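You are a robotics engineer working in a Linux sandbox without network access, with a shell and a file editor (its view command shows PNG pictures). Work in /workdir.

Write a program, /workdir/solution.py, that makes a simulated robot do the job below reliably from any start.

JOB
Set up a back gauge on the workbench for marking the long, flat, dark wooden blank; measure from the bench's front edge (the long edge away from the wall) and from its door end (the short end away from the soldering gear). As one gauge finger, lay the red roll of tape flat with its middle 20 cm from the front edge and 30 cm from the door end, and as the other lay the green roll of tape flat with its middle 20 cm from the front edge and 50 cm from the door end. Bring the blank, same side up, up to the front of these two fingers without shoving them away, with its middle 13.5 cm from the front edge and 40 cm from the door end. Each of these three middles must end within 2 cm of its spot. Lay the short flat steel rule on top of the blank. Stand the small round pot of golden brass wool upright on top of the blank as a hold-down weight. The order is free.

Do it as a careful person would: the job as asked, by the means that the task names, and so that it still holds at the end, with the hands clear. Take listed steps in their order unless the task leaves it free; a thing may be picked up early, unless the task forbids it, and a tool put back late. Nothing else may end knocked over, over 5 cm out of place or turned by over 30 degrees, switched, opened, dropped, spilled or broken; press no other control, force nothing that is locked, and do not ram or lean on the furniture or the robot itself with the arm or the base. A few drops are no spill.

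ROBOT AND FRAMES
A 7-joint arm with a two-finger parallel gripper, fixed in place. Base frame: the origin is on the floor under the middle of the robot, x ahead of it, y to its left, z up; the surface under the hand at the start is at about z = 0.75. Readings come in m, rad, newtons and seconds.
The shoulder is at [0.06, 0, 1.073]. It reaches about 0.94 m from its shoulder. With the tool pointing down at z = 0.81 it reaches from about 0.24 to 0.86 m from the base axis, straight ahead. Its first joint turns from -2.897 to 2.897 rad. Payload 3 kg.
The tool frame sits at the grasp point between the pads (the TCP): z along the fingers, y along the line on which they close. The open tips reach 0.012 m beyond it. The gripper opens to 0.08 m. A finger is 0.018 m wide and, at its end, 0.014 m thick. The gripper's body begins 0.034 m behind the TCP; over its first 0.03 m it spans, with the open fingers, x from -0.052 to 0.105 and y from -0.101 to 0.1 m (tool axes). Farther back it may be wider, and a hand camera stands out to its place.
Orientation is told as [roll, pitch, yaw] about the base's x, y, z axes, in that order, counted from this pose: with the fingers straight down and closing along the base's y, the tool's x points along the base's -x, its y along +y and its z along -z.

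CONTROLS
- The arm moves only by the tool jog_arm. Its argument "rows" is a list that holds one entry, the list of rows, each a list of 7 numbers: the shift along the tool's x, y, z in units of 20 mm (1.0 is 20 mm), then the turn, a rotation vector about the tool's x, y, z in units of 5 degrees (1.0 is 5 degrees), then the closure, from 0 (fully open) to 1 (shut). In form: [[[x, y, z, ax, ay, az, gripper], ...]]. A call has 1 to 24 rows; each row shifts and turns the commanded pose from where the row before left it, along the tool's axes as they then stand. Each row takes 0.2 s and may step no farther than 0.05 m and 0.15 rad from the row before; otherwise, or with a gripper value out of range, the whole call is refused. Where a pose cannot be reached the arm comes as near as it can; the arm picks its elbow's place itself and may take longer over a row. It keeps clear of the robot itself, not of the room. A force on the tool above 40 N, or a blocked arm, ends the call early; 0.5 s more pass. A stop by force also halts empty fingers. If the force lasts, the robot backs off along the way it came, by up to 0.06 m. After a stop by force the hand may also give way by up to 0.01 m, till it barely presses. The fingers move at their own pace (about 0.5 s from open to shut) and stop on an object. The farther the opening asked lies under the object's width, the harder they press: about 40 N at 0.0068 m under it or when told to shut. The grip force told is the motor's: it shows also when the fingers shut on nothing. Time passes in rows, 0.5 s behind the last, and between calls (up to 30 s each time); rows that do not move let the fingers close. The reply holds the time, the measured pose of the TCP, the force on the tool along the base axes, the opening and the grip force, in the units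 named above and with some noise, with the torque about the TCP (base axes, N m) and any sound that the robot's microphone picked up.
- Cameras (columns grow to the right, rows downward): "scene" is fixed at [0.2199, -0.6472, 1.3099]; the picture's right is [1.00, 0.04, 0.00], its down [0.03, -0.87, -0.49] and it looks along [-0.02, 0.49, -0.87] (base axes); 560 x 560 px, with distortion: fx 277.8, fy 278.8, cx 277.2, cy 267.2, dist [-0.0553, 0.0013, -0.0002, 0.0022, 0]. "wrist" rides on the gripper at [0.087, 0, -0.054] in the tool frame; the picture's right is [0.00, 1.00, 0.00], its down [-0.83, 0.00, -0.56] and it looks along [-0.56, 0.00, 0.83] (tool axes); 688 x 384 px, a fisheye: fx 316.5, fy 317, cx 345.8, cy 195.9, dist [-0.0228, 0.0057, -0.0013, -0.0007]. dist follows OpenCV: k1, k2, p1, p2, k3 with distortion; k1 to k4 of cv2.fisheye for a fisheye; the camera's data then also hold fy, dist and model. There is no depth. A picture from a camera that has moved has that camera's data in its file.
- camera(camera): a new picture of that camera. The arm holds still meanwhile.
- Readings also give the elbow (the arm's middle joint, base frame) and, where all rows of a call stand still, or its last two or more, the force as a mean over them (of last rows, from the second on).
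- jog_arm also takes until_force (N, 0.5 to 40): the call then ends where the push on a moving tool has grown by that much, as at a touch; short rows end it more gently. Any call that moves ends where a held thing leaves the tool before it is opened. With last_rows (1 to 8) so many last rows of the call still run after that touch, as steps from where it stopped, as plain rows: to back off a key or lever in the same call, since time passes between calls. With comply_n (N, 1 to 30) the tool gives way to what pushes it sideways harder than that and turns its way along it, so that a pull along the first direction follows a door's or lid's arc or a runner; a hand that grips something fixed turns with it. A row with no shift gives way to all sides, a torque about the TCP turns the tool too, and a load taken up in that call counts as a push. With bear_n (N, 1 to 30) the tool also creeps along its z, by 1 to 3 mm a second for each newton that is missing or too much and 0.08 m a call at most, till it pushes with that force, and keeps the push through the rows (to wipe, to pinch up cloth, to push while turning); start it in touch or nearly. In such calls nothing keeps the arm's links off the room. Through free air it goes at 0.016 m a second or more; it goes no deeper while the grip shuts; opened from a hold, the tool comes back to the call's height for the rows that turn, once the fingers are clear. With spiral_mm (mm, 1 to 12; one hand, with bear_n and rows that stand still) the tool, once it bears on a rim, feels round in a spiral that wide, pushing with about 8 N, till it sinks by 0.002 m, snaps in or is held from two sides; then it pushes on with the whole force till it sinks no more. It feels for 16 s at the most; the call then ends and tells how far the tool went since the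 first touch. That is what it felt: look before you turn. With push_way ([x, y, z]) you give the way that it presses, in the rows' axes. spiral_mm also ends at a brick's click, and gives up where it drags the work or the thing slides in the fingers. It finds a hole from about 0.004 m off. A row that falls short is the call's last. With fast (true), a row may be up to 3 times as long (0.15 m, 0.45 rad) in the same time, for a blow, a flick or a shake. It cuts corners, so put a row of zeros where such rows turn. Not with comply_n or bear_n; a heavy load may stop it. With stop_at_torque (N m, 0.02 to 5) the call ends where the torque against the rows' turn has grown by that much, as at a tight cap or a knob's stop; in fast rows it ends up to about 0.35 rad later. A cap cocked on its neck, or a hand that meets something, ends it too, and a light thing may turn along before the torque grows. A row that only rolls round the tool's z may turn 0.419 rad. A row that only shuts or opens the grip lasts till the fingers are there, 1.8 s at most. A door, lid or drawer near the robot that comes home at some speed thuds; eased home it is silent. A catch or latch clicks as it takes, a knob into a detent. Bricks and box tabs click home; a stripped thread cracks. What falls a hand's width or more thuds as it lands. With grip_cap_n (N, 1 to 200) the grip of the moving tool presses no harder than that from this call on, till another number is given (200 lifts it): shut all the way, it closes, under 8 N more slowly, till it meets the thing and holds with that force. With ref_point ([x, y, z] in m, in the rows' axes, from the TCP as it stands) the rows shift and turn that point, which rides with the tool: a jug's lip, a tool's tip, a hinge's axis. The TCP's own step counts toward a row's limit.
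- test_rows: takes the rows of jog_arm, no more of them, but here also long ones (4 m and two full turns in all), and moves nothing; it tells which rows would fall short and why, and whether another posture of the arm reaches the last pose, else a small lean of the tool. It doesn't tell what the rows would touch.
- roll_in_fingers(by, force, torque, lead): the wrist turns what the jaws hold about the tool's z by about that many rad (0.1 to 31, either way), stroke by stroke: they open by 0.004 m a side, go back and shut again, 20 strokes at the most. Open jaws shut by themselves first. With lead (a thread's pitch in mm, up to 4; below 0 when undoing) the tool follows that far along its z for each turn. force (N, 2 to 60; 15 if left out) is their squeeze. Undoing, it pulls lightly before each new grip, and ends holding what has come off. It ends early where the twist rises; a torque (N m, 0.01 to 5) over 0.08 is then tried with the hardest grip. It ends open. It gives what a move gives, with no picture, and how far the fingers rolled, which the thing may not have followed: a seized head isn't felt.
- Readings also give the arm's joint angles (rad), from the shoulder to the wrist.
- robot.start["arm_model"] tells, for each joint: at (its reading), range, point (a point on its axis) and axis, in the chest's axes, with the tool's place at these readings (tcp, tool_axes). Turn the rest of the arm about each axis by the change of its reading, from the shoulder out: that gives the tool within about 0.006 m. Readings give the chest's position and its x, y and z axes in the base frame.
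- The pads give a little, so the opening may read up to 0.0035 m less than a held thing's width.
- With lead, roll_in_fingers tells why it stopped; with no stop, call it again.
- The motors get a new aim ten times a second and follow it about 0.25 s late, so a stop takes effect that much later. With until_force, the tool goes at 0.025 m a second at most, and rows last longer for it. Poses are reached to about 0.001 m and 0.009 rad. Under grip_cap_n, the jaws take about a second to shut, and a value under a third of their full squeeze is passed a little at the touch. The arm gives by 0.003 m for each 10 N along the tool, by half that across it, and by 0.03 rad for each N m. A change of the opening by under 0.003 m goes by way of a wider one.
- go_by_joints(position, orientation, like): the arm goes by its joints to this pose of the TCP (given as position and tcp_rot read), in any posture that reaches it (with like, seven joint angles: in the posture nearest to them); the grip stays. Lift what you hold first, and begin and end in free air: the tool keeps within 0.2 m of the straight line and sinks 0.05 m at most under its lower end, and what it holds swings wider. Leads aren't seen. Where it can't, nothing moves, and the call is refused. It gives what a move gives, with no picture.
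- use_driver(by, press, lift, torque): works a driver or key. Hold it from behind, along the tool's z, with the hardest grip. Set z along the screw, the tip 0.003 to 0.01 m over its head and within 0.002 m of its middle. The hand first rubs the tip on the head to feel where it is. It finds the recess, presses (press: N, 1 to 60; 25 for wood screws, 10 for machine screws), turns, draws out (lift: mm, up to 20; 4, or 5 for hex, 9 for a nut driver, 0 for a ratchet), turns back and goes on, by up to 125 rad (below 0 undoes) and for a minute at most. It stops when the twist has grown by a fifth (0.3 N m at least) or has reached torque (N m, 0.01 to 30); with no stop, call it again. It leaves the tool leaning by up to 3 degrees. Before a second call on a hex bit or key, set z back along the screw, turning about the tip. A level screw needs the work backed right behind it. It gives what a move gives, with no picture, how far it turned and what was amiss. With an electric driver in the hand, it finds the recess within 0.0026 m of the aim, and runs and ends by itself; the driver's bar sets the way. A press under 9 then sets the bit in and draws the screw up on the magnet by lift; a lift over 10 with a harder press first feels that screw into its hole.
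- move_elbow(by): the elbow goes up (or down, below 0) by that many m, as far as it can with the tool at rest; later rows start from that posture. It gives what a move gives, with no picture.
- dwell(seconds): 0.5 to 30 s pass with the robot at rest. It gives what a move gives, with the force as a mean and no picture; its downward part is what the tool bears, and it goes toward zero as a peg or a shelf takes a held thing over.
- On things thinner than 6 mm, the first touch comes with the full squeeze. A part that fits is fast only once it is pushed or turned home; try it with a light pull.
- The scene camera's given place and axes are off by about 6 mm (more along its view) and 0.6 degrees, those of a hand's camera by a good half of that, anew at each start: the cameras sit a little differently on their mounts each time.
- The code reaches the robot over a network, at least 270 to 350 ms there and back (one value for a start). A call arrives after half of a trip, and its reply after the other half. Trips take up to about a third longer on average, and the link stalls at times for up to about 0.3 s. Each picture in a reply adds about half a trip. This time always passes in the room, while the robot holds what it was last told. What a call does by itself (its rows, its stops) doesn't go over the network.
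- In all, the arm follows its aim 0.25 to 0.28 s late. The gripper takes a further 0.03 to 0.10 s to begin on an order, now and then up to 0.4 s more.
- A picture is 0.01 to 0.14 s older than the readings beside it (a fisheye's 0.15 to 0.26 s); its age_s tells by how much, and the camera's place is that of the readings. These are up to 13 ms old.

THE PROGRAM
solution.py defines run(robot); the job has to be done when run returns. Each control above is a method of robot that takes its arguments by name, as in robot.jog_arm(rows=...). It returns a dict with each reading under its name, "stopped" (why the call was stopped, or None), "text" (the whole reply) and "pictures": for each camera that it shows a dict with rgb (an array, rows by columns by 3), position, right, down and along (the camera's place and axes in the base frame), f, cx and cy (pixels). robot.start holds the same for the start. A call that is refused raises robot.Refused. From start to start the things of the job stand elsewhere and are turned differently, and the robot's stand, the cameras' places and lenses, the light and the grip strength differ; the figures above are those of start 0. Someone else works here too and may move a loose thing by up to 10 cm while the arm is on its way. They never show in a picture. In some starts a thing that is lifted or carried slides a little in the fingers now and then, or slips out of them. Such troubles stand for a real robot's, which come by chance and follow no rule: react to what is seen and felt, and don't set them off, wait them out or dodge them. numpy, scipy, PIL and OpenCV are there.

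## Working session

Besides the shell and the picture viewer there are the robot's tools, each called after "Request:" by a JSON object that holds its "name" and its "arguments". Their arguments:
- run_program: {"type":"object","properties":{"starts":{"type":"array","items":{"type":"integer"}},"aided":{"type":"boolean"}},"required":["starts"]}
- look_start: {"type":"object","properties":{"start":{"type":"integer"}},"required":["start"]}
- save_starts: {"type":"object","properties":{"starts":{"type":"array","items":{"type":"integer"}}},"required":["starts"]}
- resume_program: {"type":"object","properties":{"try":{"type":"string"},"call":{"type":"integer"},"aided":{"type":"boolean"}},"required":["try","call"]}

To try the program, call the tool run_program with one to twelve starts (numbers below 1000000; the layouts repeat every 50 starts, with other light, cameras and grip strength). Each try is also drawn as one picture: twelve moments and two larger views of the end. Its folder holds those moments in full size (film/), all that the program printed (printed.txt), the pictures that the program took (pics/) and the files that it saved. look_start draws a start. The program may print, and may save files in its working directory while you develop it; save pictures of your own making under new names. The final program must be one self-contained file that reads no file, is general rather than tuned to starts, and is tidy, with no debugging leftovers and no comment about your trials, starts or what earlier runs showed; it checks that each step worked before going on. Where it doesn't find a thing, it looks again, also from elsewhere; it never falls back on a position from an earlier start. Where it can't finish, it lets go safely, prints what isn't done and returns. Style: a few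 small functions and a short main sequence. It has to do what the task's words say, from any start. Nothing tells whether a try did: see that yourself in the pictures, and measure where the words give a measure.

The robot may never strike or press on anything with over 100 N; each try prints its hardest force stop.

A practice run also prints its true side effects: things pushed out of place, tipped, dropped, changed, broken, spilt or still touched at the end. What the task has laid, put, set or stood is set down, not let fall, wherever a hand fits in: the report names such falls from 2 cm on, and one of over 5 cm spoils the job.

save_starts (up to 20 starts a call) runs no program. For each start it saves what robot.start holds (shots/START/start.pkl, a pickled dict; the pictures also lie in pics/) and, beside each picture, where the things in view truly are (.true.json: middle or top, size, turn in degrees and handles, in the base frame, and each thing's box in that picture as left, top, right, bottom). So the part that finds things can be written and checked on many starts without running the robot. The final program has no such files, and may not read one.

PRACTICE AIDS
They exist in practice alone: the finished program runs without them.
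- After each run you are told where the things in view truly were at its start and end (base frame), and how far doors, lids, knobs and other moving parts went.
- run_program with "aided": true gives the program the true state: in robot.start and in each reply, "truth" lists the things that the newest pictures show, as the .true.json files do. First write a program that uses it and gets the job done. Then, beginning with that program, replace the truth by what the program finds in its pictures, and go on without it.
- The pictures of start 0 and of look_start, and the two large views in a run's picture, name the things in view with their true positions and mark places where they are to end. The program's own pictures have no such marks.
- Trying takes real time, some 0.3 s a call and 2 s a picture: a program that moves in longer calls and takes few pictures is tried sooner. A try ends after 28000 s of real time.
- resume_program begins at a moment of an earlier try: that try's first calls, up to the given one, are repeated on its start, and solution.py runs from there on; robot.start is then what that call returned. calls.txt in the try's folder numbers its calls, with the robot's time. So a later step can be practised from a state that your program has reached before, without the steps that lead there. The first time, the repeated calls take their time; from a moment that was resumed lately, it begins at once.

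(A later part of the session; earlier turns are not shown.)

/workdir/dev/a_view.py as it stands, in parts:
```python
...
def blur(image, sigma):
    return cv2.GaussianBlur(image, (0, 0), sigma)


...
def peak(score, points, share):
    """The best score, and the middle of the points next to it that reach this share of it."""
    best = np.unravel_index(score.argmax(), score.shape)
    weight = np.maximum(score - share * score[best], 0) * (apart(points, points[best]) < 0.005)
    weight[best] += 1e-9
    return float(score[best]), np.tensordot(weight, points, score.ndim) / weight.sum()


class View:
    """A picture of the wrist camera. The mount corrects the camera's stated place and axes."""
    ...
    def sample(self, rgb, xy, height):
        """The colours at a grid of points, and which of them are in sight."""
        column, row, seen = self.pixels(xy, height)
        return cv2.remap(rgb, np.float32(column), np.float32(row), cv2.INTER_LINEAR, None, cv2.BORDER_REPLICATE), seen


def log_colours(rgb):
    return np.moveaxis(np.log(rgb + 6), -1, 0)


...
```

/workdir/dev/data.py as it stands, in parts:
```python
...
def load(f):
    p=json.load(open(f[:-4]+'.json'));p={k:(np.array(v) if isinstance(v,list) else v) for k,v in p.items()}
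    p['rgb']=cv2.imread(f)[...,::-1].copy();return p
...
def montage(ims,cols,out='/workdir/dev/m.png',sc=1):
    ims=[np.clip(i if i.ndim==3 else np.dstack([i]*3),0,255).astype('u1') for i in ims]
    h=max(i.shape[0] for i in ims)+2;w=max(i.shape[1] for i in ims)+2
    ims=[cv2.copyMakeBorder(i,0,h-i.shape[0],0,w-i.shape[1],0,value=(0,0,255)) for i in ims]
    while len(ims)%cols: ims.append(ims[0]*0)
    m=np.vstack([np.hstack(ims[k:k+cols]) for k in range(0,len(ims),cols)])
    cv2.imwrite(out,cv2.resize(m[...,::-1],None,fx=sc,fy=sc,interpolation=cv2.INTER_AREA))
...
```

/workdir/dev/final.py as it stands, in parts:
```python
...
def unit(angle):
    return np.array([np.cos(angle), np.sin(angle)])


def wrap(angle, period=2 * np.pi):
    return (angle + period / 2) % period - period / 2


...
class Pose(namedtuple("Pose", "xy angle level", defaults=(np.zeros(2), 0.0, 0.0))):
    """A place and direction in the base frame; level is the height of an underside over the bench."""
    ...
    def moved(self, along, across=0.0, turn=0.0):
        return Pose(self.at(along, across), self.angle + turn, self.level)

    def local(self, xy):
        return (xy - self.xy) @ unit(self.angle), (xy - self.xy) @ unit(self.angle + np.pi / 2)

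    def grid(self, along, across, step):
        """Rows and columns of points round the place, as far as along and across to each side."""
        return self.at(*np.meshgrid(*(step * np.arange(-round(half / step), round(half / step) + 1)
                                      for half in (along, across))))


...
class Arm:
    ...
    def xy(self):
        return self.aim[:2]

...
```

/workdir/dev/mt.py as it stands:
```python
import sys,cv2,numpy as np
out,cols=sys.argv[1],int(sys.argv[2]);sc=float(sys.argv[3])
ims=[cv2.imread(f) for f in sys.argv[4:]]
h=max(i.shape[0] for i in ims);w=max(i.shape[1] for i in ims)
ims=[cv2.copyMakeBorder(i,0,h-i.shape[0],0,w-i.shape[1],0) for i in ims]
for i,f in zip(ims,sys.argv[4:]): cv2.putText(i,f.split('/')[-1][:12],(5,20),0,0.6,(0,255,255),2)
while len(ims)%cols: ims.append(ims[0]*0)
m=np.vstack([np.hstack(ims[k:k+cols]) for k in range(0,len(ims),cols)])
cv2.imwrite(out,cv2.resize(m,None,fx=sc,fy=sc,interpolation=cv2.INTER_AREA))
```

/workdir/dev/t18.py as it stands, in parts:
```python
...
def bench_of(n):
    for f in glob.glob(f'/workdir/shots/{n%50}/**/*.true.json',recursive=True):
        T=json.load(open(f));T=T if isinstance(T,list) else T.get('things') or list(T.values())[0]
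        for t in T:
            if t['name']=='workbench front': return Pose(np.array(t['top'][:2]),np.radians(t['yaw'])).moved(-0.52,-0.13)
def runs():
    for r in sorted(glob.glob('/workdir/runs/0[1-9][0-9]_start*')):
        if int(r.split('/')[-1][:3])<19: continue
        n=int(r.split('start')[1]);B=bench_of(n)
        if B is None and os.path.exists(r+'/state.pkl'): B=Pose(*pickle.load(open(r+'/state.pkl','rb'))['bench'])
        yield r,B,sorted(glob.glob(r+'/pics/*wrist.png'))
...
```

View /workdir/dev/m.png

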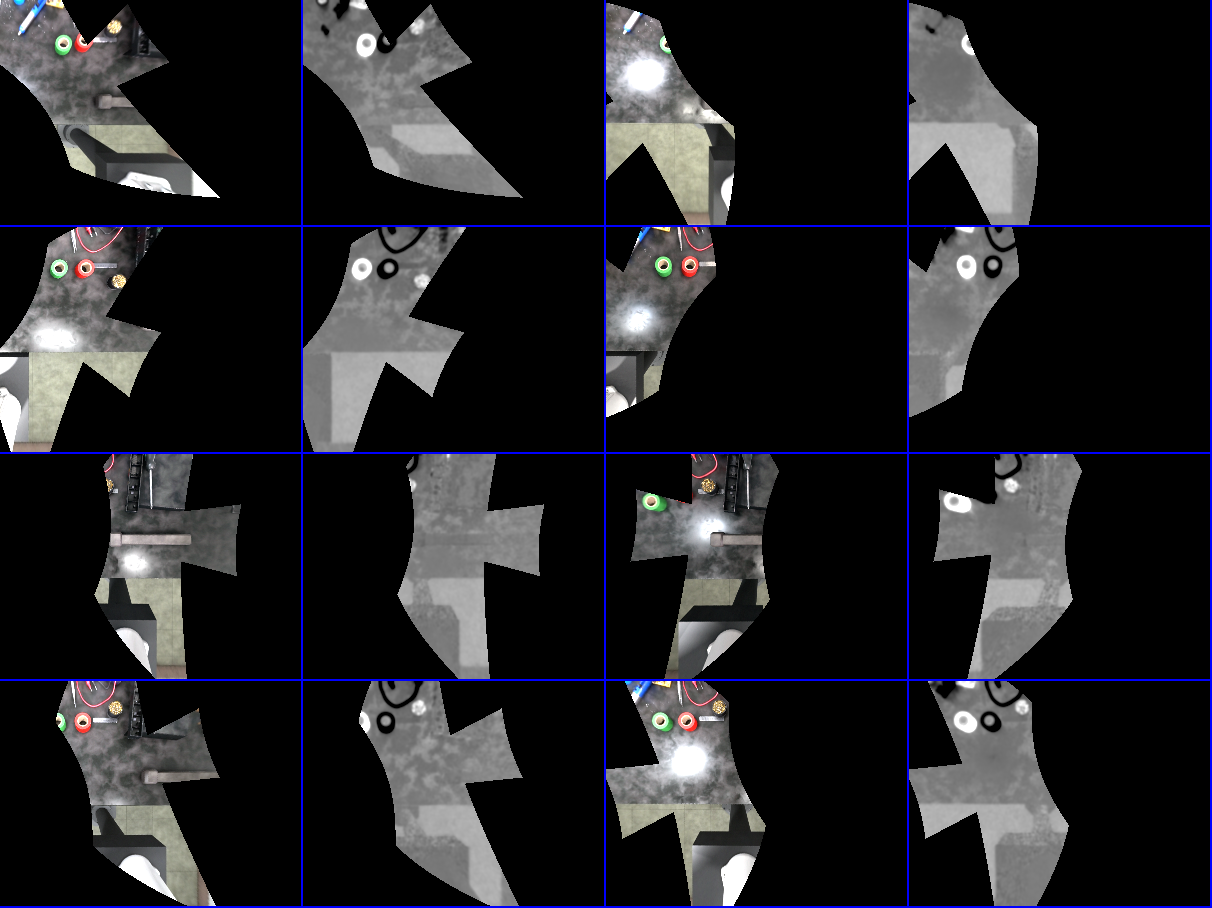

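```bash
cd /workdir/dev && cat > t20.py <<'EOF'
from t18 import *
ims=[]
for r,B,F in runs():
    if not any(r.endswith(k) for k in ('023_start29','020_start6','019_start0','023_start27','022_start5','021_start10','023_start16','021_start8','022_start9','023_start28','020_start24','021_start15')): continue
    n=sum(l.startswith('corner') for l in open(r+'/log.txt'))-1
    v=View(load(F[2+n]),np.zeros(6))
    P=B.moved(0.05,0.12).grid(0.4,0.35,0.004)
    rgb,seen=v.sample(v.rgb,P,0.0);R,Gn,Bl=log_colours(blur(rgb,1))
    ims.append((rgb*seen[...,None]*2)[::-1]);ims.append((128+400*(1.5*Gn-.5*R-Bl))[::-1]*seen[::-1])
montage(ims,6)
EOF
python3 t20.py
```

```text
(no output)
```

View /workdir/dev/m.png

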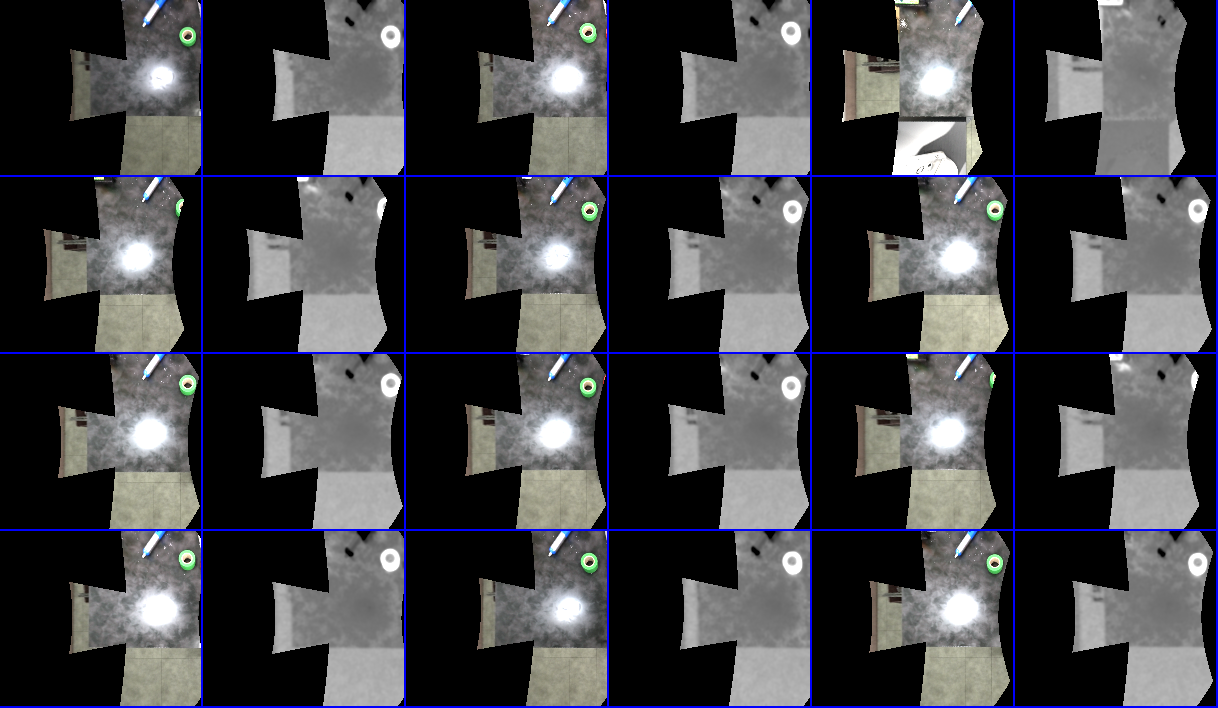

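```bash
cd /workdir/dev && cat > t21.py <<'EOF'
from t18 import *
from multiprocessing import Pool
def profile(views,line,along,across,step,cue,depths,sc=0.1):
    points,votes,count=line.grid(along,across+max(depths)*step,step),0.0,0
    D=max(depths);n=len(points)-2*D
    for view in views:
        rgb,seen=view.sample(view.rgb,points,0.0)
        f=cue(*log_colours(cv2.GaussianBlur(rgb,(0,0),2,sigmaY=0.7)))
        for d in depths:
            a,b=slice(D-d,D-d+n),slice(D+d,D+d+n);both=seen[a]&seen[b]
            votes+=(np.tanh((f[a]-f[b])/sc)*both).sum(axis=1);count+=both.sum(axis=1)
    return votes/np.maximum(count,len(depths)*len(views)*along/step),points[D:-D].mean(axis=1)
ol=lambda r,g,b:1.5*g-.5*r-b
olb=lambda r,g,b:1.5*g-.5*r-b+0.05*g
OPT={'ol1248':(ol,(1,2,4,8)),'olb1248':(olb,(1,2,4,8)),'ol124':(ol,(1,2,4))}
def one(a):
    r,B,F=a;B=Pose(*B)
    V=[View(load(f),np.zeros(6)) for f in F[:3]];o=[]
    for name,(cue,dep) in OPT.items():
        t=f=0
        for way in np.radians(np.arange(0,360,3)):
            line=Pose(0.35*unit(way),way-np.pi/2);s,p=profile(V,line,0.5,0.25,0.008,cue,dep)
            ok=(abs(B.local(p)[1])<0.04)&(abs(wrap(line.angle-B.angle))<0.12)
            far=(abs(B.local(p)[1])>0.08)|(abs(wrap(line.angle-B.angle))>0.25)
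            if (s*ok).max()>t: t=(s*ok).max();e=(B.local(p[(s*ok).argmax()])[1],np.degrees(wrap(line.angle-B.angle)))
            if (s*~ok).max()>t*1.0 and not ok.any(): pass
            if (s*far).max()>f: f=(s*far).max();w=(B.local(p[(s*far).argmax()])[1],np.degrees(wrap(line.angle-B.angle)))
        o.append('%.2f(%.2f,%.0f)/%.2f(%.2f,%.0f)'%(t,*e,f,*w))
    return r[-11:]+'  '+'   '.join(o)
if __name__=='__main__':
    print(list(OPT))
    with Pool(2) as P:
        for l in P.imap(one,[(r,tuple(B),F) for r,B,F in runs()]): print(l,flush=True)
EOF
time python3 t21.py
```

```text
['ol1248', 'olb1248', 'ol124']
/019_start0  0.39(0.00,0)/0.31(0.08,12)   0.39(0.00,0)/0.33(0.08,12)   0.38(0.00,0)/0.27(0.08,12)
019_start22  0.43(-0.01,-3)/0.27(-0.04,-15)   0.48(-0.01,-3)/0.30(-0.04,-15)   0.43(-0.01,-3)/0.23(0.06,24)
/019_start8  0.40(0.00,0)/0.21(0.04,-15)   0.44(0.00,0)/0.25(0.07,-15)   0.40(0.00,0)/0.16(0.04,-15)
/020_start1  0.59(0.00,0)/0.32(-0.01,15)   0.67(0.00,0)/0.32(-0.02,15)   0.60(0.00,0)/0.26(-0.01,15)
020_start18  0.31(0.00,0)/0.18(0.05,-15)   0.38(0.00,0)/0.25(0.05,-15)   0.33(0.00,0)/0.15(0.04,-15)
020_start20  0.39(0.00,0)/0.34(0.01,54)   0.44(0.00,0)/0.31(0.01,54)   0.43(0.00,0)/0.32(0.01,54)
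020_start21  0.49(0.00,0)/0.27(-0.02,15)   0.53(0.00,0)/0.27(-0.03,15)   0.49(0.00,0)/0.22(-0.02,15)
020_start24  0.45(0.00,0)/0.26(0.01,15)   0.55(0.00,0)/0.28(-0.02,-15)   0.47(0.00,0)/0.22(0.00,15)
/020_start6  0.35(0.01,-3)/0.37(0.01,-63)   0.32(-0.03,3)/0.37(0.01,-63)   0.35(0.01,-3)/0.34(0.11,-54)
021_start10  0.47(0.00,0)/0.28(0.05,21)   0.54(0.00,0)/0.27(0.23,-15)   0.50(0.00,0)/0.29(0.23,-15)
021_start15  0.42(0.00,0)/0.32(0.07,15)   0.49(0.00,0)/0.35(-0.09,-12)   0.43(0.00,0)/0.29(-0.07,54)
/021_start2  0.46(0.00,0)/0.32(0.24,-12)   0.51(0.00,0)/0.35(0.24,-12)   0.51(0.00,0)/0.34(0.24,-12)
021_start22  0.43(-0.01,-3)/0.27(0.06,24)   0.48(-0.01,-3)/0.30(-0.04,-15)   0.43(-0.01,-3)/0.23(0.06,24)
/021_start3  0.47(0.00,0)/0.26(-0.05,-15)   0.54(0.01,0)/0.28(-0.05,-15)   0.49(0.01,0)/0.25(0.07,36)
/021_start8  0.40(0.00,0)/0.21(0.04,-15)   0.44(0.00,0)/0.25(0.08,-15)   0.40(0.00,0)/0.16(0.04,-15)
022_start11  0.43(0.00,0)/0.20(0.02,-15)   0.45(0.00,0)/0.23(0.03,-15)   0.43(0.00,0)/0.16(0.04,-21)
022_start12  0.36(-0.00,0)/0.21(0.02,-15)   0.49(-0.00,0)/0.29(0.02,-15)   0.35(-0.00,0)/0.16(0.03,-27)
022_start13  0.47(0.00,0)/0.26(-0.05,54)   0.52(0.00,0)/0.25(-0.03,-15)   0.48(0.00,0)/0.26(0.15,-21)
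/022_start5  0.52(0.00,0)/0.26(-0.02,51)   0.58(0.00,0)/0.27(-0.01,51)   0.52(0.00,0)/0.26(-0.02,51)
/022_start7  0.44(0.00,0)/0.23(0.01,-15)   0.46(0.00,0)/0.23(0.01,-15)   0.45(0.00,0)/0.21(0.07,-39)
/022_start9  0.41(0.01,0)/0.21(0.03,-15)   0.46(0.01,0)/0.24(0.06,-15)   0.40(0.01,0)/0.18(-0.08,15)
023_start14  0.42(0.00,0)/0.30(-0.06,-15)   0.47(0.00,0)/0.32(-0.06,-15)   0.40(0.00,0)/0.27(-0.06,-15)
023_start16  0.48(0.00,0)/0.35(0.08,12)   0.47(0.00,0)/0.33(0.08,12)   0.49(0.00,0)/0.30(0.08,12)
023_start17  0.28(0.00,0)/0.19(-0.03,15)   0.27(0.00,0)/0.23(0.24,-12)   0.28(0.00,0)/0.20(0.10,42)
023_start19  0.50(0.00,0)/0.27(0.23,-15)   0.59(0.00,0)/0.30(0.23,-15)   0.52(0.00,0)/0.30(0.23,-15)
023_start26  0.34(0.02,-3)/0.22(0.03,-15)   0.44(0.02,-3)/0.31(0.03,-15)   0.33(0.02,-3)/0.19(0.03,-15)
023_start27  0.35(0.01,0)/0.20(-0.01,-15)   0.38(0.00,0)/0.19(-0.01,-15)   0.38(0.01,0)/0.17(-0.03,-15)
023_start28  0.47(0.00,0)/0.28(-0.01,-15)   0.52(0.00,-3)/0.28(-0.01,-15)   0.48(0.00,0)/0.23(0.10,-30)
023_start29  0.39(0.01,0)/0.33(0.08,45)   0.39(0.01,0)/0.38(0.08,45)   0.41(0.01,0)/0.36(0.08,45)
real	0m12.787s
user	0m24.264s
sys	0m0.227s
```

```bash
cd /workdir/dev && cat > t22.py <<'EOF'
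from t21 import *
def one(a):
    r,B,F=a;B=Pose(*B)
    V=[View(load(f),np.zeros(6)) for f in F[:22]];o=[]
    for n in (4,):
        t=f=0
        for way in np.radians(np.arange(0,360,3)):
            line=Pose(0.35*unit(way),way-np.pi/2);s,p=profile(V[:n],line,0.5,0.25,0.008,olb,(1,2,4,8))
            ok=(abs(B.local(p)[1])<0.04)&(abs(wrap(line.angle-B.angle))<0.12)
            far=(abs(B.local(p)[1])>0.08)|(abs(wrap(line.angle-B.angle))>0.3)
            t=max(t,(s*ok).max());f=max(f,(s*far).max())
        o.append('%.2f/%.2f'%(t,f))
    # door end: every high view, true front and false fronts
    for cue,dep,step in ((CUES['old'],(1,),0.002),(ol,(1,2,4,8),0.004),(olb,(1,2,4,8),0.004)):
        T=[];Fa=[];E=[]
        for k,v in enumerate(V):
            if v.range<0.27: continue
            for off in (0,0.17):
                u=B.local(v.middle)[0]-0.1;s,p=profile([v],B.moved(u,0.12+off,-np.pi/2),0.08,0.2,step,cue,dep)
                du=B.local(p)[0];Fa.append((s*(du>0.04)).max())
                if off==0 and abs(u)<0.16 and abs(wrap(np.arctan2(*v.picture['along'][1::-1])-B.angle-np.pi))<0.2: T.append(s.max());E.append(peak(s,p,0.8)[1]@unit(B.angle)-B.xy@unit(B.angle))
        o.append('%s %s/%.2f'%(np.round(T,2),np.round(np.array(E)*1000),max(Fa)))
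    return r[-11:]+'  '+'   '.join(o)
if __name__=='__main__':
    with Pool(2) as P:
        for l in P.imap(one,[(r,tuple(B),F) for r,B,F in runs()]): print(l,flush=True)
    S=set()
    for n in range(30):
        B=bench_of(n)
        if B: S.add((round(np.degrees(B.angle)),*np.round(B.local(np.zeros(2)),2).tolist(),n))
    print(sorted(S))
EOF
time python3 t22.py
```

```text
/019_start0  0.38/0.26   [0.45 0.44 0.61] [ 9. 10.  4.]/0.44   [0.76 0.75 0.81] [8. 8. 4.]/0.72   [0.8  0.77 0.79] [8. 8. 4.]/0.72
019_start22  0.45/0.22   [0.42 0.54] [8. 5.]/0.45   [0.68 0.76] [9. 5.]/0.53   [0.67 0.72] [9. 5.]/0.55
/019_start8  0.42/0.22   [0.4  0.45 0.51] [-2. -3. -3.]/0.51   [0.63 0.73 0.75] [-3. -3. -3.]/0.66   [0.62 0.77 0.69] [-3. -3. -3.]/0.68
/020_start1  0.64/0.25   [0.4  0.44 0.52] [-2. -2. -2.]/0.72   [0.67 0.75 0.78] [-2. -3. -2.]/0.69   [0.64 0.78 0.71] [-2. -3. -2.]/0.70
020_start18  0.38/0.21   [0.57 0.49 0.6 ] [5. 8. 1.]/0.50   [0.72 0.73 0.79] [5. 9. 1.]/0.71   [0.75 0.78 0.79] [5. 9. 1.]/0.72
020_start20  0.41/0.24   [0.46 0.57] [8. 3.]/0.55   [0.66 0.75] [8. 2.]/0.70   [0.69 0.75] [8. 2.]/0.70
020_start21  0.47/0.21   [0.45 0.42 0.55] [ 3.  4. -0.]/0.50   [0.67 0.72 0.76] [ 1.  3. -1.]/0.82   [0.69 0.75 0.74] [ 4.  3. -1.]/0.82
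020_start24  0.49/0.23   [0.35 0.44 0.53] [-5. -4. -4.]/0.51   [0.71 0.75 0.74] [-5. -5. -3.]/0.68   [0.73 0.78 0.66] [-5. -5. -3.]/0.68
/020_start6  0.28/0.35   [0.61 0.56 0.55] [-1.  1. -2.]/0.50   [0.71 0.74 0.74] [-1. -1. -2.]/0.62   [0.71 0.79 0.71] [-1. -1. -3.]/0.61
021_start10  0.49/0.21   [0.49 0.46] [-4. -6.]/0.51   [0.68 0.73] [-5. -7.]/0.71   [0.67 0.77] [-5. -6.]/0.71
021_start15  0.46/0.27   [0.41 0.59] [11.  6.]/0.53   [0.62 0.75] [10.  7.]/0.70   [0.62 0.71] [10.  7.]/0.70
/021_start2  0.47/0.25   [0.49 0.45 0.53] [-1. -1. -1.]/0.47   [0.69 0.76 0.78] [-0. -2. -2.]/0.72   [0.68 0.79 0.73] [-0. -2. -2.]/0.71
021_start22  0.45/0.22   [0.42 0.48 0.53] [ 9. 10.  4.]/0.49   [0.67 0.74 0.77] [ 9. 10.  4.]/0.54   [0.66 0.78 0.73] [ 9. 10.  4.]/0.57
/021_start3  0.48/0.19   [0.44 0.45 0.62] [ 3.  4. -0.]/0.44   [0.67 0.74 0.81] [2. 3. 1.]/0.68   [0.66 0.77 0.78] [2. 5. 1.]/0.69
/021_start8  0.42/0.22   [0.41 0.47] [-3. -2.]/0.52   [0.61 0.73] [-3. -3.]/0.69   [0.61 0.77] [-2. -3.]/0.70
022_start11  0.43/0.23   [0.44 0.45 0.61] [6. 9. 4.]/0.68   [0.69 0.73 0.78] [5. 8. 4.]/0.70   [0.69 0.77 0.75] [5. 8. 5.]/0.71
022_start12  0.44/0.26   [0.56 0.47 0.6 ] [3. 6. 0.]/0.43   [0.67 0.72 0.77] [ 3.  4. -1.]/0.68   [0.71 0.77 0.77] [ 3.  4. -0.]/0.67
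022_start13  0.48/0.20   [0.52 0.47 0.53] [-2. -1. -2.]/0.47   [0.7  0.73 0.78] [-2. -2. -3.]/0.73   [0.72 0.77 0.76] [-2. -2. -3.]/0.74
/022_start5  0.51/0.21   [0.44 0.44 0.55] [-3. -4. -2.]/0.41   [0.66 0.74 0.77] [-4. -6. -1.]/0.76   [0.64 0.77 0.71] [-4. -5. -1.]/0.74
/022_start7  0.43/0.22   [0.43 0.42 0.46] [2. 2. 2.]/0.61   [0.64 0.72 0.75] [2. 1. 1.]/0.70   [0.63 0.75 0.69] [2. 1. 2.]/0.71
/022_start9  0.43/0.20   [0.43 0.47 0.54] [ 7. 10.  2.]/0.52   [0.66 0.74 0.78] [5. 8. 2.]/0.66   [0.67 0.78 0.75] [6. 8. 2.]/0.67
023_start14  0.44/0.21   [0.39 0.45 0.5 ] [-5. -6. -5.]/0.65   [0.66 0.74 0.76] [-7. -7. -5.]/0.70   [0.66 0.77 0.71] [-7. -7. -5.]/0.72
023_start16  0.44/0.26   [0.47 0.4  0.52] [ 1.  4. -0.]/0.49   [0.69 0.72 0.78] [ 1.  4. -0.]/0.86   [0.69 0.76 0.75] [ 1.  4. -1.]/0.86
023_start17  0.29/0.19   [] []/0.74   [] []/0.68   [] []/0.66
023_start19  0.52/0.23   [0.45 0.48 0.49] [5. 7. 3.]/0.49   [0.66 0.77 0.78] [5. 5. 4.]/0.68   [0.65 0.8  0.71] [5. 6. 4.]/0.69
023_start26  0.43/0.28   [0.5  0.58] [10.  4.]/0.45   [0.7  0.78] [9. 5.]/0.73   [0.71 0.76] [9. 5.]/0.74
023_start27  0.37/0.16   [0.35 0.43 0.49] [ 4.  3. -1.]/0.44   [0.7  0.75 0.78] [ 3.  1. -1.]/0.84   [0.71 0.77 0.74] [ 3.  1. -1.]/0.82
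023_start28  0.46/0.22   [0.51 0.63] [4. 2.]/0.53   [0.74 0.77] [3. 2.]/0.68   [0.78 0.77] [3. 2.]/0.70
023_start29  0.38/0.29   [0.4 0.5] [8. 3.]/0.66   [0.67 0.77] [7. 3.]/0.92   [0.66 0.73] [7. 3.]/0.92
[(-180, 0.75, -0.29, 0), (-135, 0.75, -0.34, 23), (-90, 0.65, -0.34, 2), (-90, 0.65, -0.34, 17), (-90, 0.7, -0.39, 1), (-90, 0.7, -0.34, 25), (-90, 0.7, -0.34, 29), (-90, 0.75, -0.34, 27), (-45, 0.65, -0.39, 4), (-45, 0.65, -0.39, 12), (-45, 0.65, -0.34, 7), (-45, 0.65, -0.34, 10), (-45, 0.65, -0.34, 13), (-45, 0.65, -0.34, 18), (-45, 0.65, -0.34, 19), (-45, 0.65, -0.29, 16), (-45, 0.7, -0.39, 3), (-45, 0.7, -0.39, 5), (-45, 0.7, -0.39, 9), (-45, 0.7, -0.39, 15), (-45, 0.7, -0.39, 21), (-45, 0.7, -0.39, 26), (-45, 0.7, -0.34, 8), (-45, 0.7, -0.34, 11), (-45, 0.7, -0.34, 14), (-45, 0.7, -0.34, 22), (-45, 0.7, -0.29, 20), (-45, 0.75, -0.39, 24), (-45, 0.75, -0.34, 28), (0, 0.1, -0.24, 6)]
real	0m9.768s
user	0m17.841s
sys	0m0.538s
```

```bash
cd /workdir/dev && python3 - <<'EOF'
s=open('t21.py').read()
s=s.replace("        f=cue(*log_colours(cv2.GaussianBlur(rgb,(0,0),2,sigmaY=0.7)))\n","        r,g,b=log_colours(cv2.GaussianBlur(rgb,(0,0),2,sigmaY=0.7));f=cue(r,g,b)\n        plain=cv2.erode(np.uint8((abs(r-b)<0.4)&(abs(2*g-r-b)<0.4)),None,iterations=2)>0\n")
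s=s.replace("(np.tanh((f[a]-f[b])/sc)*both)","(np.tanh((f[a]-f[b])/sc)*both*plain[a]*plain[b])")
open('t21.py','w').write(s)
s=open('t22.py').read()
s=s.replace("for n in (4,):","for n in (3,4,5):").replace("((CUES['old'],(1,),0.002),(ol,(1,2,4,8),0.004),(olb,(1,2,4,8),0.004))","((ol,(1,2,4,8),0.004),)")
s=s.replace("Fa.append((s*(du>0.04)).max())","Fa.append((round(float((s*(du>0.04)).max()),2),k,off,round(float(du[(s*(du>0.04)).argmax()]),2)))").replace("'%s %s/%.2f'","'%s %s/%s %s'").replace("max(Fa)))","max(Fa),max(f for f in Fa if f[2]==0)))").replace("    print(sorted(S))","")
open('t22.py','w').write(s)
EOF
python3 t22.py; python3 mt.py m.png 3 0.6 $(ls ../runs/020_start6/pics/*wrist.png | head -6)
```

```text
/019_start0  0.39/0.33   0.38/0.26   0.38/0.22   [0.76 0.75 0.81] [8. 8. 4.]/(0.24, 1, 0, 0.49) (0.24, 1, 0, 0.49)
019_start22  0.48/0.26   0.45/0.22   0.42/0.23   [0.68 0.76] [9. 5.]/(0.23, 17, 0.17, 0.05) (0.22, 1, 0, 0.59)
/019_start8  0.44/0.24   0.42/0.22   0.41/0.19   [0.63 0.73 0.75] [-3. -3. -3.]/(0.27, 1, 0.17, 0.97) (0.16, 9, 0, 0.43)
/020_start1  0.67/0.31   0.64/0.25   0.63/0.24   [0.67 0.75 0.75] [-2. -3. -2.]/(0.41, 1, 0.17, 0.98) (0.17, 5, 0, 0.44)
020_start18  0.38/0.22   0.38/0.21   0.37/0.17   [0.72 0.73 0.79] [5. 9. 1.]/(0.24, 0, 0.17, 0.98) (0.2, 1, 0, 1.11)
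020_start20  0.44/0.28   0.41/0.24   0.38/0.20   [0.66 0.75] [8. 2.]/(0.24, 17, 0.17, 0.05) (0.24, 0, 0, 0.49)
020_start21  0.53/0.25   0.47/0.21   0.45/0.22   [0.67 0.72 0.76] [ 1.  3. -1.]/(0.31, 1, 0.17, 0.66) (0.21, 1, 0, 0.59)
020_start24  0.55/0.25   0.49/0.23   0.45/0.24   [0.71 0.75 0.71] [-5. -5. -3.]/(0.24, 0, 0.17, 0.78) (0.18, 19, 0, 0.49)
/020_start6  0.32/0.27   0.28/0.29   0.24/0.25   [0.71 0.74 0.74] [-1. -1. -2.]/(0.23, 15, 0.17, 0.04) (0.19, 13, 0, 0.43)
021_start10  0.54/0.25   0.49/0.20   0.46/0.21   [0.68 0.73] [-5. -7.]/(0.26, 1, 0, 0.59) (0.26, 1, 0, 0.59)
021_start15  0.49/0.35   0.46/0.27   0.43/0.21   [0.62 0.75] [10.  7.]/(0.31, 0, 0.17, 0.42) (0.23, 0, 0, 0.42)
/021_start2  0.51/0.23   0.47/0.19   0.45/0.18   [0.69 0.76 0.78] [-0. -2. -2.]/(0.23, 11, 0.17, 0.05) (0.23, 1, 0, 0.43)
021_start22  0.48/0.26   0.45/0.22   0.42/0.22   [0.67 0.74 0.77] [ 9. 10.  4.]/(0.23, 2, 0.17, 0.25) (0.22, 1, 0, 0.59)
/021_start3  0.54/0.25   0.48/0.19   0.46/0.20   [0.67 0.74 0.77] [2. 3. 1.]/(0.26, 0, 0, 0.42) (0.26, 0, 0, 0.42)
/021_start8  0.44/0.24   0.42/0.22   0.41/0.19   [0.61 0.73] [-3. -3.]/(0.27, 1, 0.17, 0.97) (0.16, 9, 0, 0.43)
022_start11  0.45/0.19   0.43/0.23   0.41/0.21   [0.69 0.73 0.78] [5. 8. 4.]/(0.28, 1, 0.17, 0.97) (0.17, 0, 0, 0.72)
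022_start12  0.49/0.29   0.44/0.26   0.41/0.22   [0.67 0.72 0.77] [ 3.  4. -1.]/(0.23, 2, 0, 0.6) (0.23, 2, 0, 0.6)
022_start13  0.52/0.22   0.48/0.20   0.45/0.22   [0.7  0.73 0.78] [-2. -2. -3.]/(0.42, 1, 0.17, 0.68) (0.2, 1, 0, 0.5)
/022_start5  0.58/0.23   0.51/0.21   0.48/0.23   [0.66 0.74 0.74] [-4. -6. -1.]/(0.38, 1, 0.17, 0.66) (0.25, 1, 0, 0.59)
/022_start7  0.46/0.19   0.43/0.22   0.41/0.18   [0.64 0.72 0.75] [2. 1. 1.]/(0.21, 17, 0.17, 0.05) (0.19, 19, 0, 0.5)
/022_start9  0.46/0.22   0.43/0.20   0.41/0.17   [0.66 0.74 0.78] [5. 8. 2.]/(0.35, 1, 0.17, 0.97) (0.15, 15, 0, 0.19)
023_start14  0.47/0.29   0.44/0.21   0.42/0.20   [0.66 0.74 0.76] [-7. -7. -5.]/(0.36, 0, 0.17, 0.69) (0.23, 1, 0, 0.6)
023_start16  0.47/0.33   0.44/0.26   0.40/0.21   [0.69 0.72 0.78] [ 1.  4. -0.]/(0.3, 1, 0.17, 0.04) (0.25, 0, 0, 0.43)
023_start17  0.27/0.16   0.29/0.14   0.29/0.14   [] []/(0.65, 19, 0, 1.48) (0.65, 19, 0, 1.48)
023_start19  0.59/0.23   0.52/0.23   0.48/0.22   [0.67 0.77 0.75] [5. 5. 4.]/(0.28, 1, 0.17, 0.68) (0.24, 0, 0, 0.59)
023_start26  0.44/0.27   0.43/0.28   0.41/0.23   [0.7  0.78] [9. 5.]/(0.25, 1, 0.17, 0.97) (0.2, 10, 0, 0.51)
023_start27  0.38/0.18   0.37/0.16   0.37/0.19   [0.7  0.75 0.78] [ 3.  1. -1.]/(0.36, 1, 0.17, 0.97) (0.21, 10, 0, 0.5)
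023_start28  0.52/0.24   0.46/0.22   0.44/0.23   [0.74 0.77] [3. 2.]/(0.22, 17, 0.17, 0.05) (0.15, 18, 0, 0.43)
023_start29  0.39/0.18   0.38/0.16   0.38/0.15   [0.67 0.77] [7. 3.]/(0.23, 1, 0.17, 0.66) (0.21, 1, 0, 0.59)
```

View /workdir/dev/m.png

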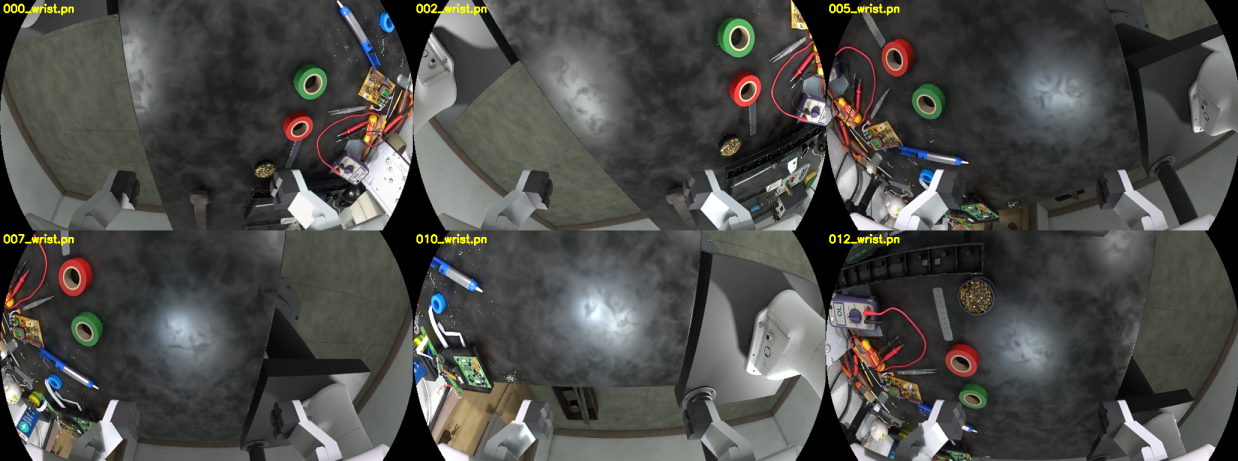

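```bash
cd /workdir/dev && cat > t23.py <<'EOF'
from t18 import *
from multiprocessing import Pool
def profile(views,line,along,across,step,depths,veto,gain=0.0):
    D=max(depths);points,votes,count=line.grid(along,across+D*step,step),0.0,0
    n=len(points)-2*D
    for view in views:
        rgb,seen=view.sample(view.rgb,points,0.0)
        r,g,b=log_colours(cv2.GaussianBlur(rgb,(0,0),2,sigmaY=0.7));f=1.5*g-.5*r-b
        plain=cv2.erode(np.uint8((abs(r-b)<0.4)&(abs(2*g-r-b)<0.4)),None,iterations=2)>0
        for d in depths:
            A,Bb=slice(D-d,D-d+n),slice(D+d,D+d+n);both=seen[A]&seen[Bb];l=g[A]-g[Bb]
            votes+=(np.tanh((f[A]-f[Bb]+veto*np.minimum(l,0)+gain*np.maximum(l,0))/0.1)*both*plain[A]*plain[Bb]).sum(axis=1);count+=both.sum(axis=1)
    return votes/np.maximum(count,len(depths)*len(views)*along/step),points[D:-D].mean(axis=1)
def one(a):
    r,B,F=a;B=Pose(*B)
    V=[View(load(f),np.zeros(6)) for f in F[:5]];o=[]
    for n,al,dep,veto,gain in ((3,0.5,(1,2,4,8),0.15,0.0),(3,0.7,(1,2,4,8),0.15,0.0),(3,0.7,(1,2,4,8),0.15,0.05),(3,0.7,(1,2,4,8),0.3,0.05),(3,0.7,(1,2,4),0.15,0.05),(5,0.7,(1,2,4,8),0.15,0.05)):
        t=f=0
        for way in np.radians(np.arange(0,360,3)):
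            line=Pose(0.35*unit(way),way-np.pi/2);s,p=profile(V[:n],line,al,0.25,0.008,dep,veto,gain)
            ok=(abs(B.local(p)[1])<0.04)&(abs(wrap(line.angle-B.angle))<0.12)
            far=(abs(B.local(p)[1])>0.08)|(abs(wrap(line.angle-B.angle))>0.3)
            t=max(t,(s*ok).max());f=max(f,(s*far).max())
        o.append((t,f))
    return r[-11:],o
if __name__=='__main__':
    R=[]
    with Pool(2) as P:
        for r,o in P.imap(one,[(r,tuple(B),F) for r,B,F in runs()]):
            R.append([t/f for t,f in o])
            if min(R[-1])<1.7: print(r,' '.join('%.2f/%.2f'%x for x in o),flush=True)
    print(np.min(R,0),np.median(R,0))
EOF
time python3 t23.py
```

```text
/019_start0 0.33/0.27 0.36/0.22 0.39/0.25 0.38/0.23 0.39/0.20 0.30/0.11
020_start20 0.35/0.22 0.30/0.16 0.35/0.17 0.33/0.14 0.39/0.14 0.26/0.09
/020_start6 0.21/0.19 0.20/0.16 0.26/0.20 0.22/0.16 0.27/0.17 0.18/0.18
021_start15 0.41/0.28 0.33/0.23 0.39/0.28 0.37/0.23 0.40/0.23 0.32/0.14
022_start12 0.33/0.17 0.26/0.14 0.36/0.23 0.34/0.21 0.35/0.20 0.28/0.15
023_start16 0.41/0.26 0.40/0.20 0.42/0.20 0.32/0.11 0.43/0.15 0.29/0.09
023_start17 0.20/0.09 0.14/0.06 0.15/0.11 0.12/0.09 0.16/0.14 0.19/0.09
[1.112 1.224 1.317 1.336 1.111 1.021] [2.666 2.81  2.286 2.54  2.756 2.603]
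real	0m39.507s
user	1m16.623s
sys	0m0.268s
```

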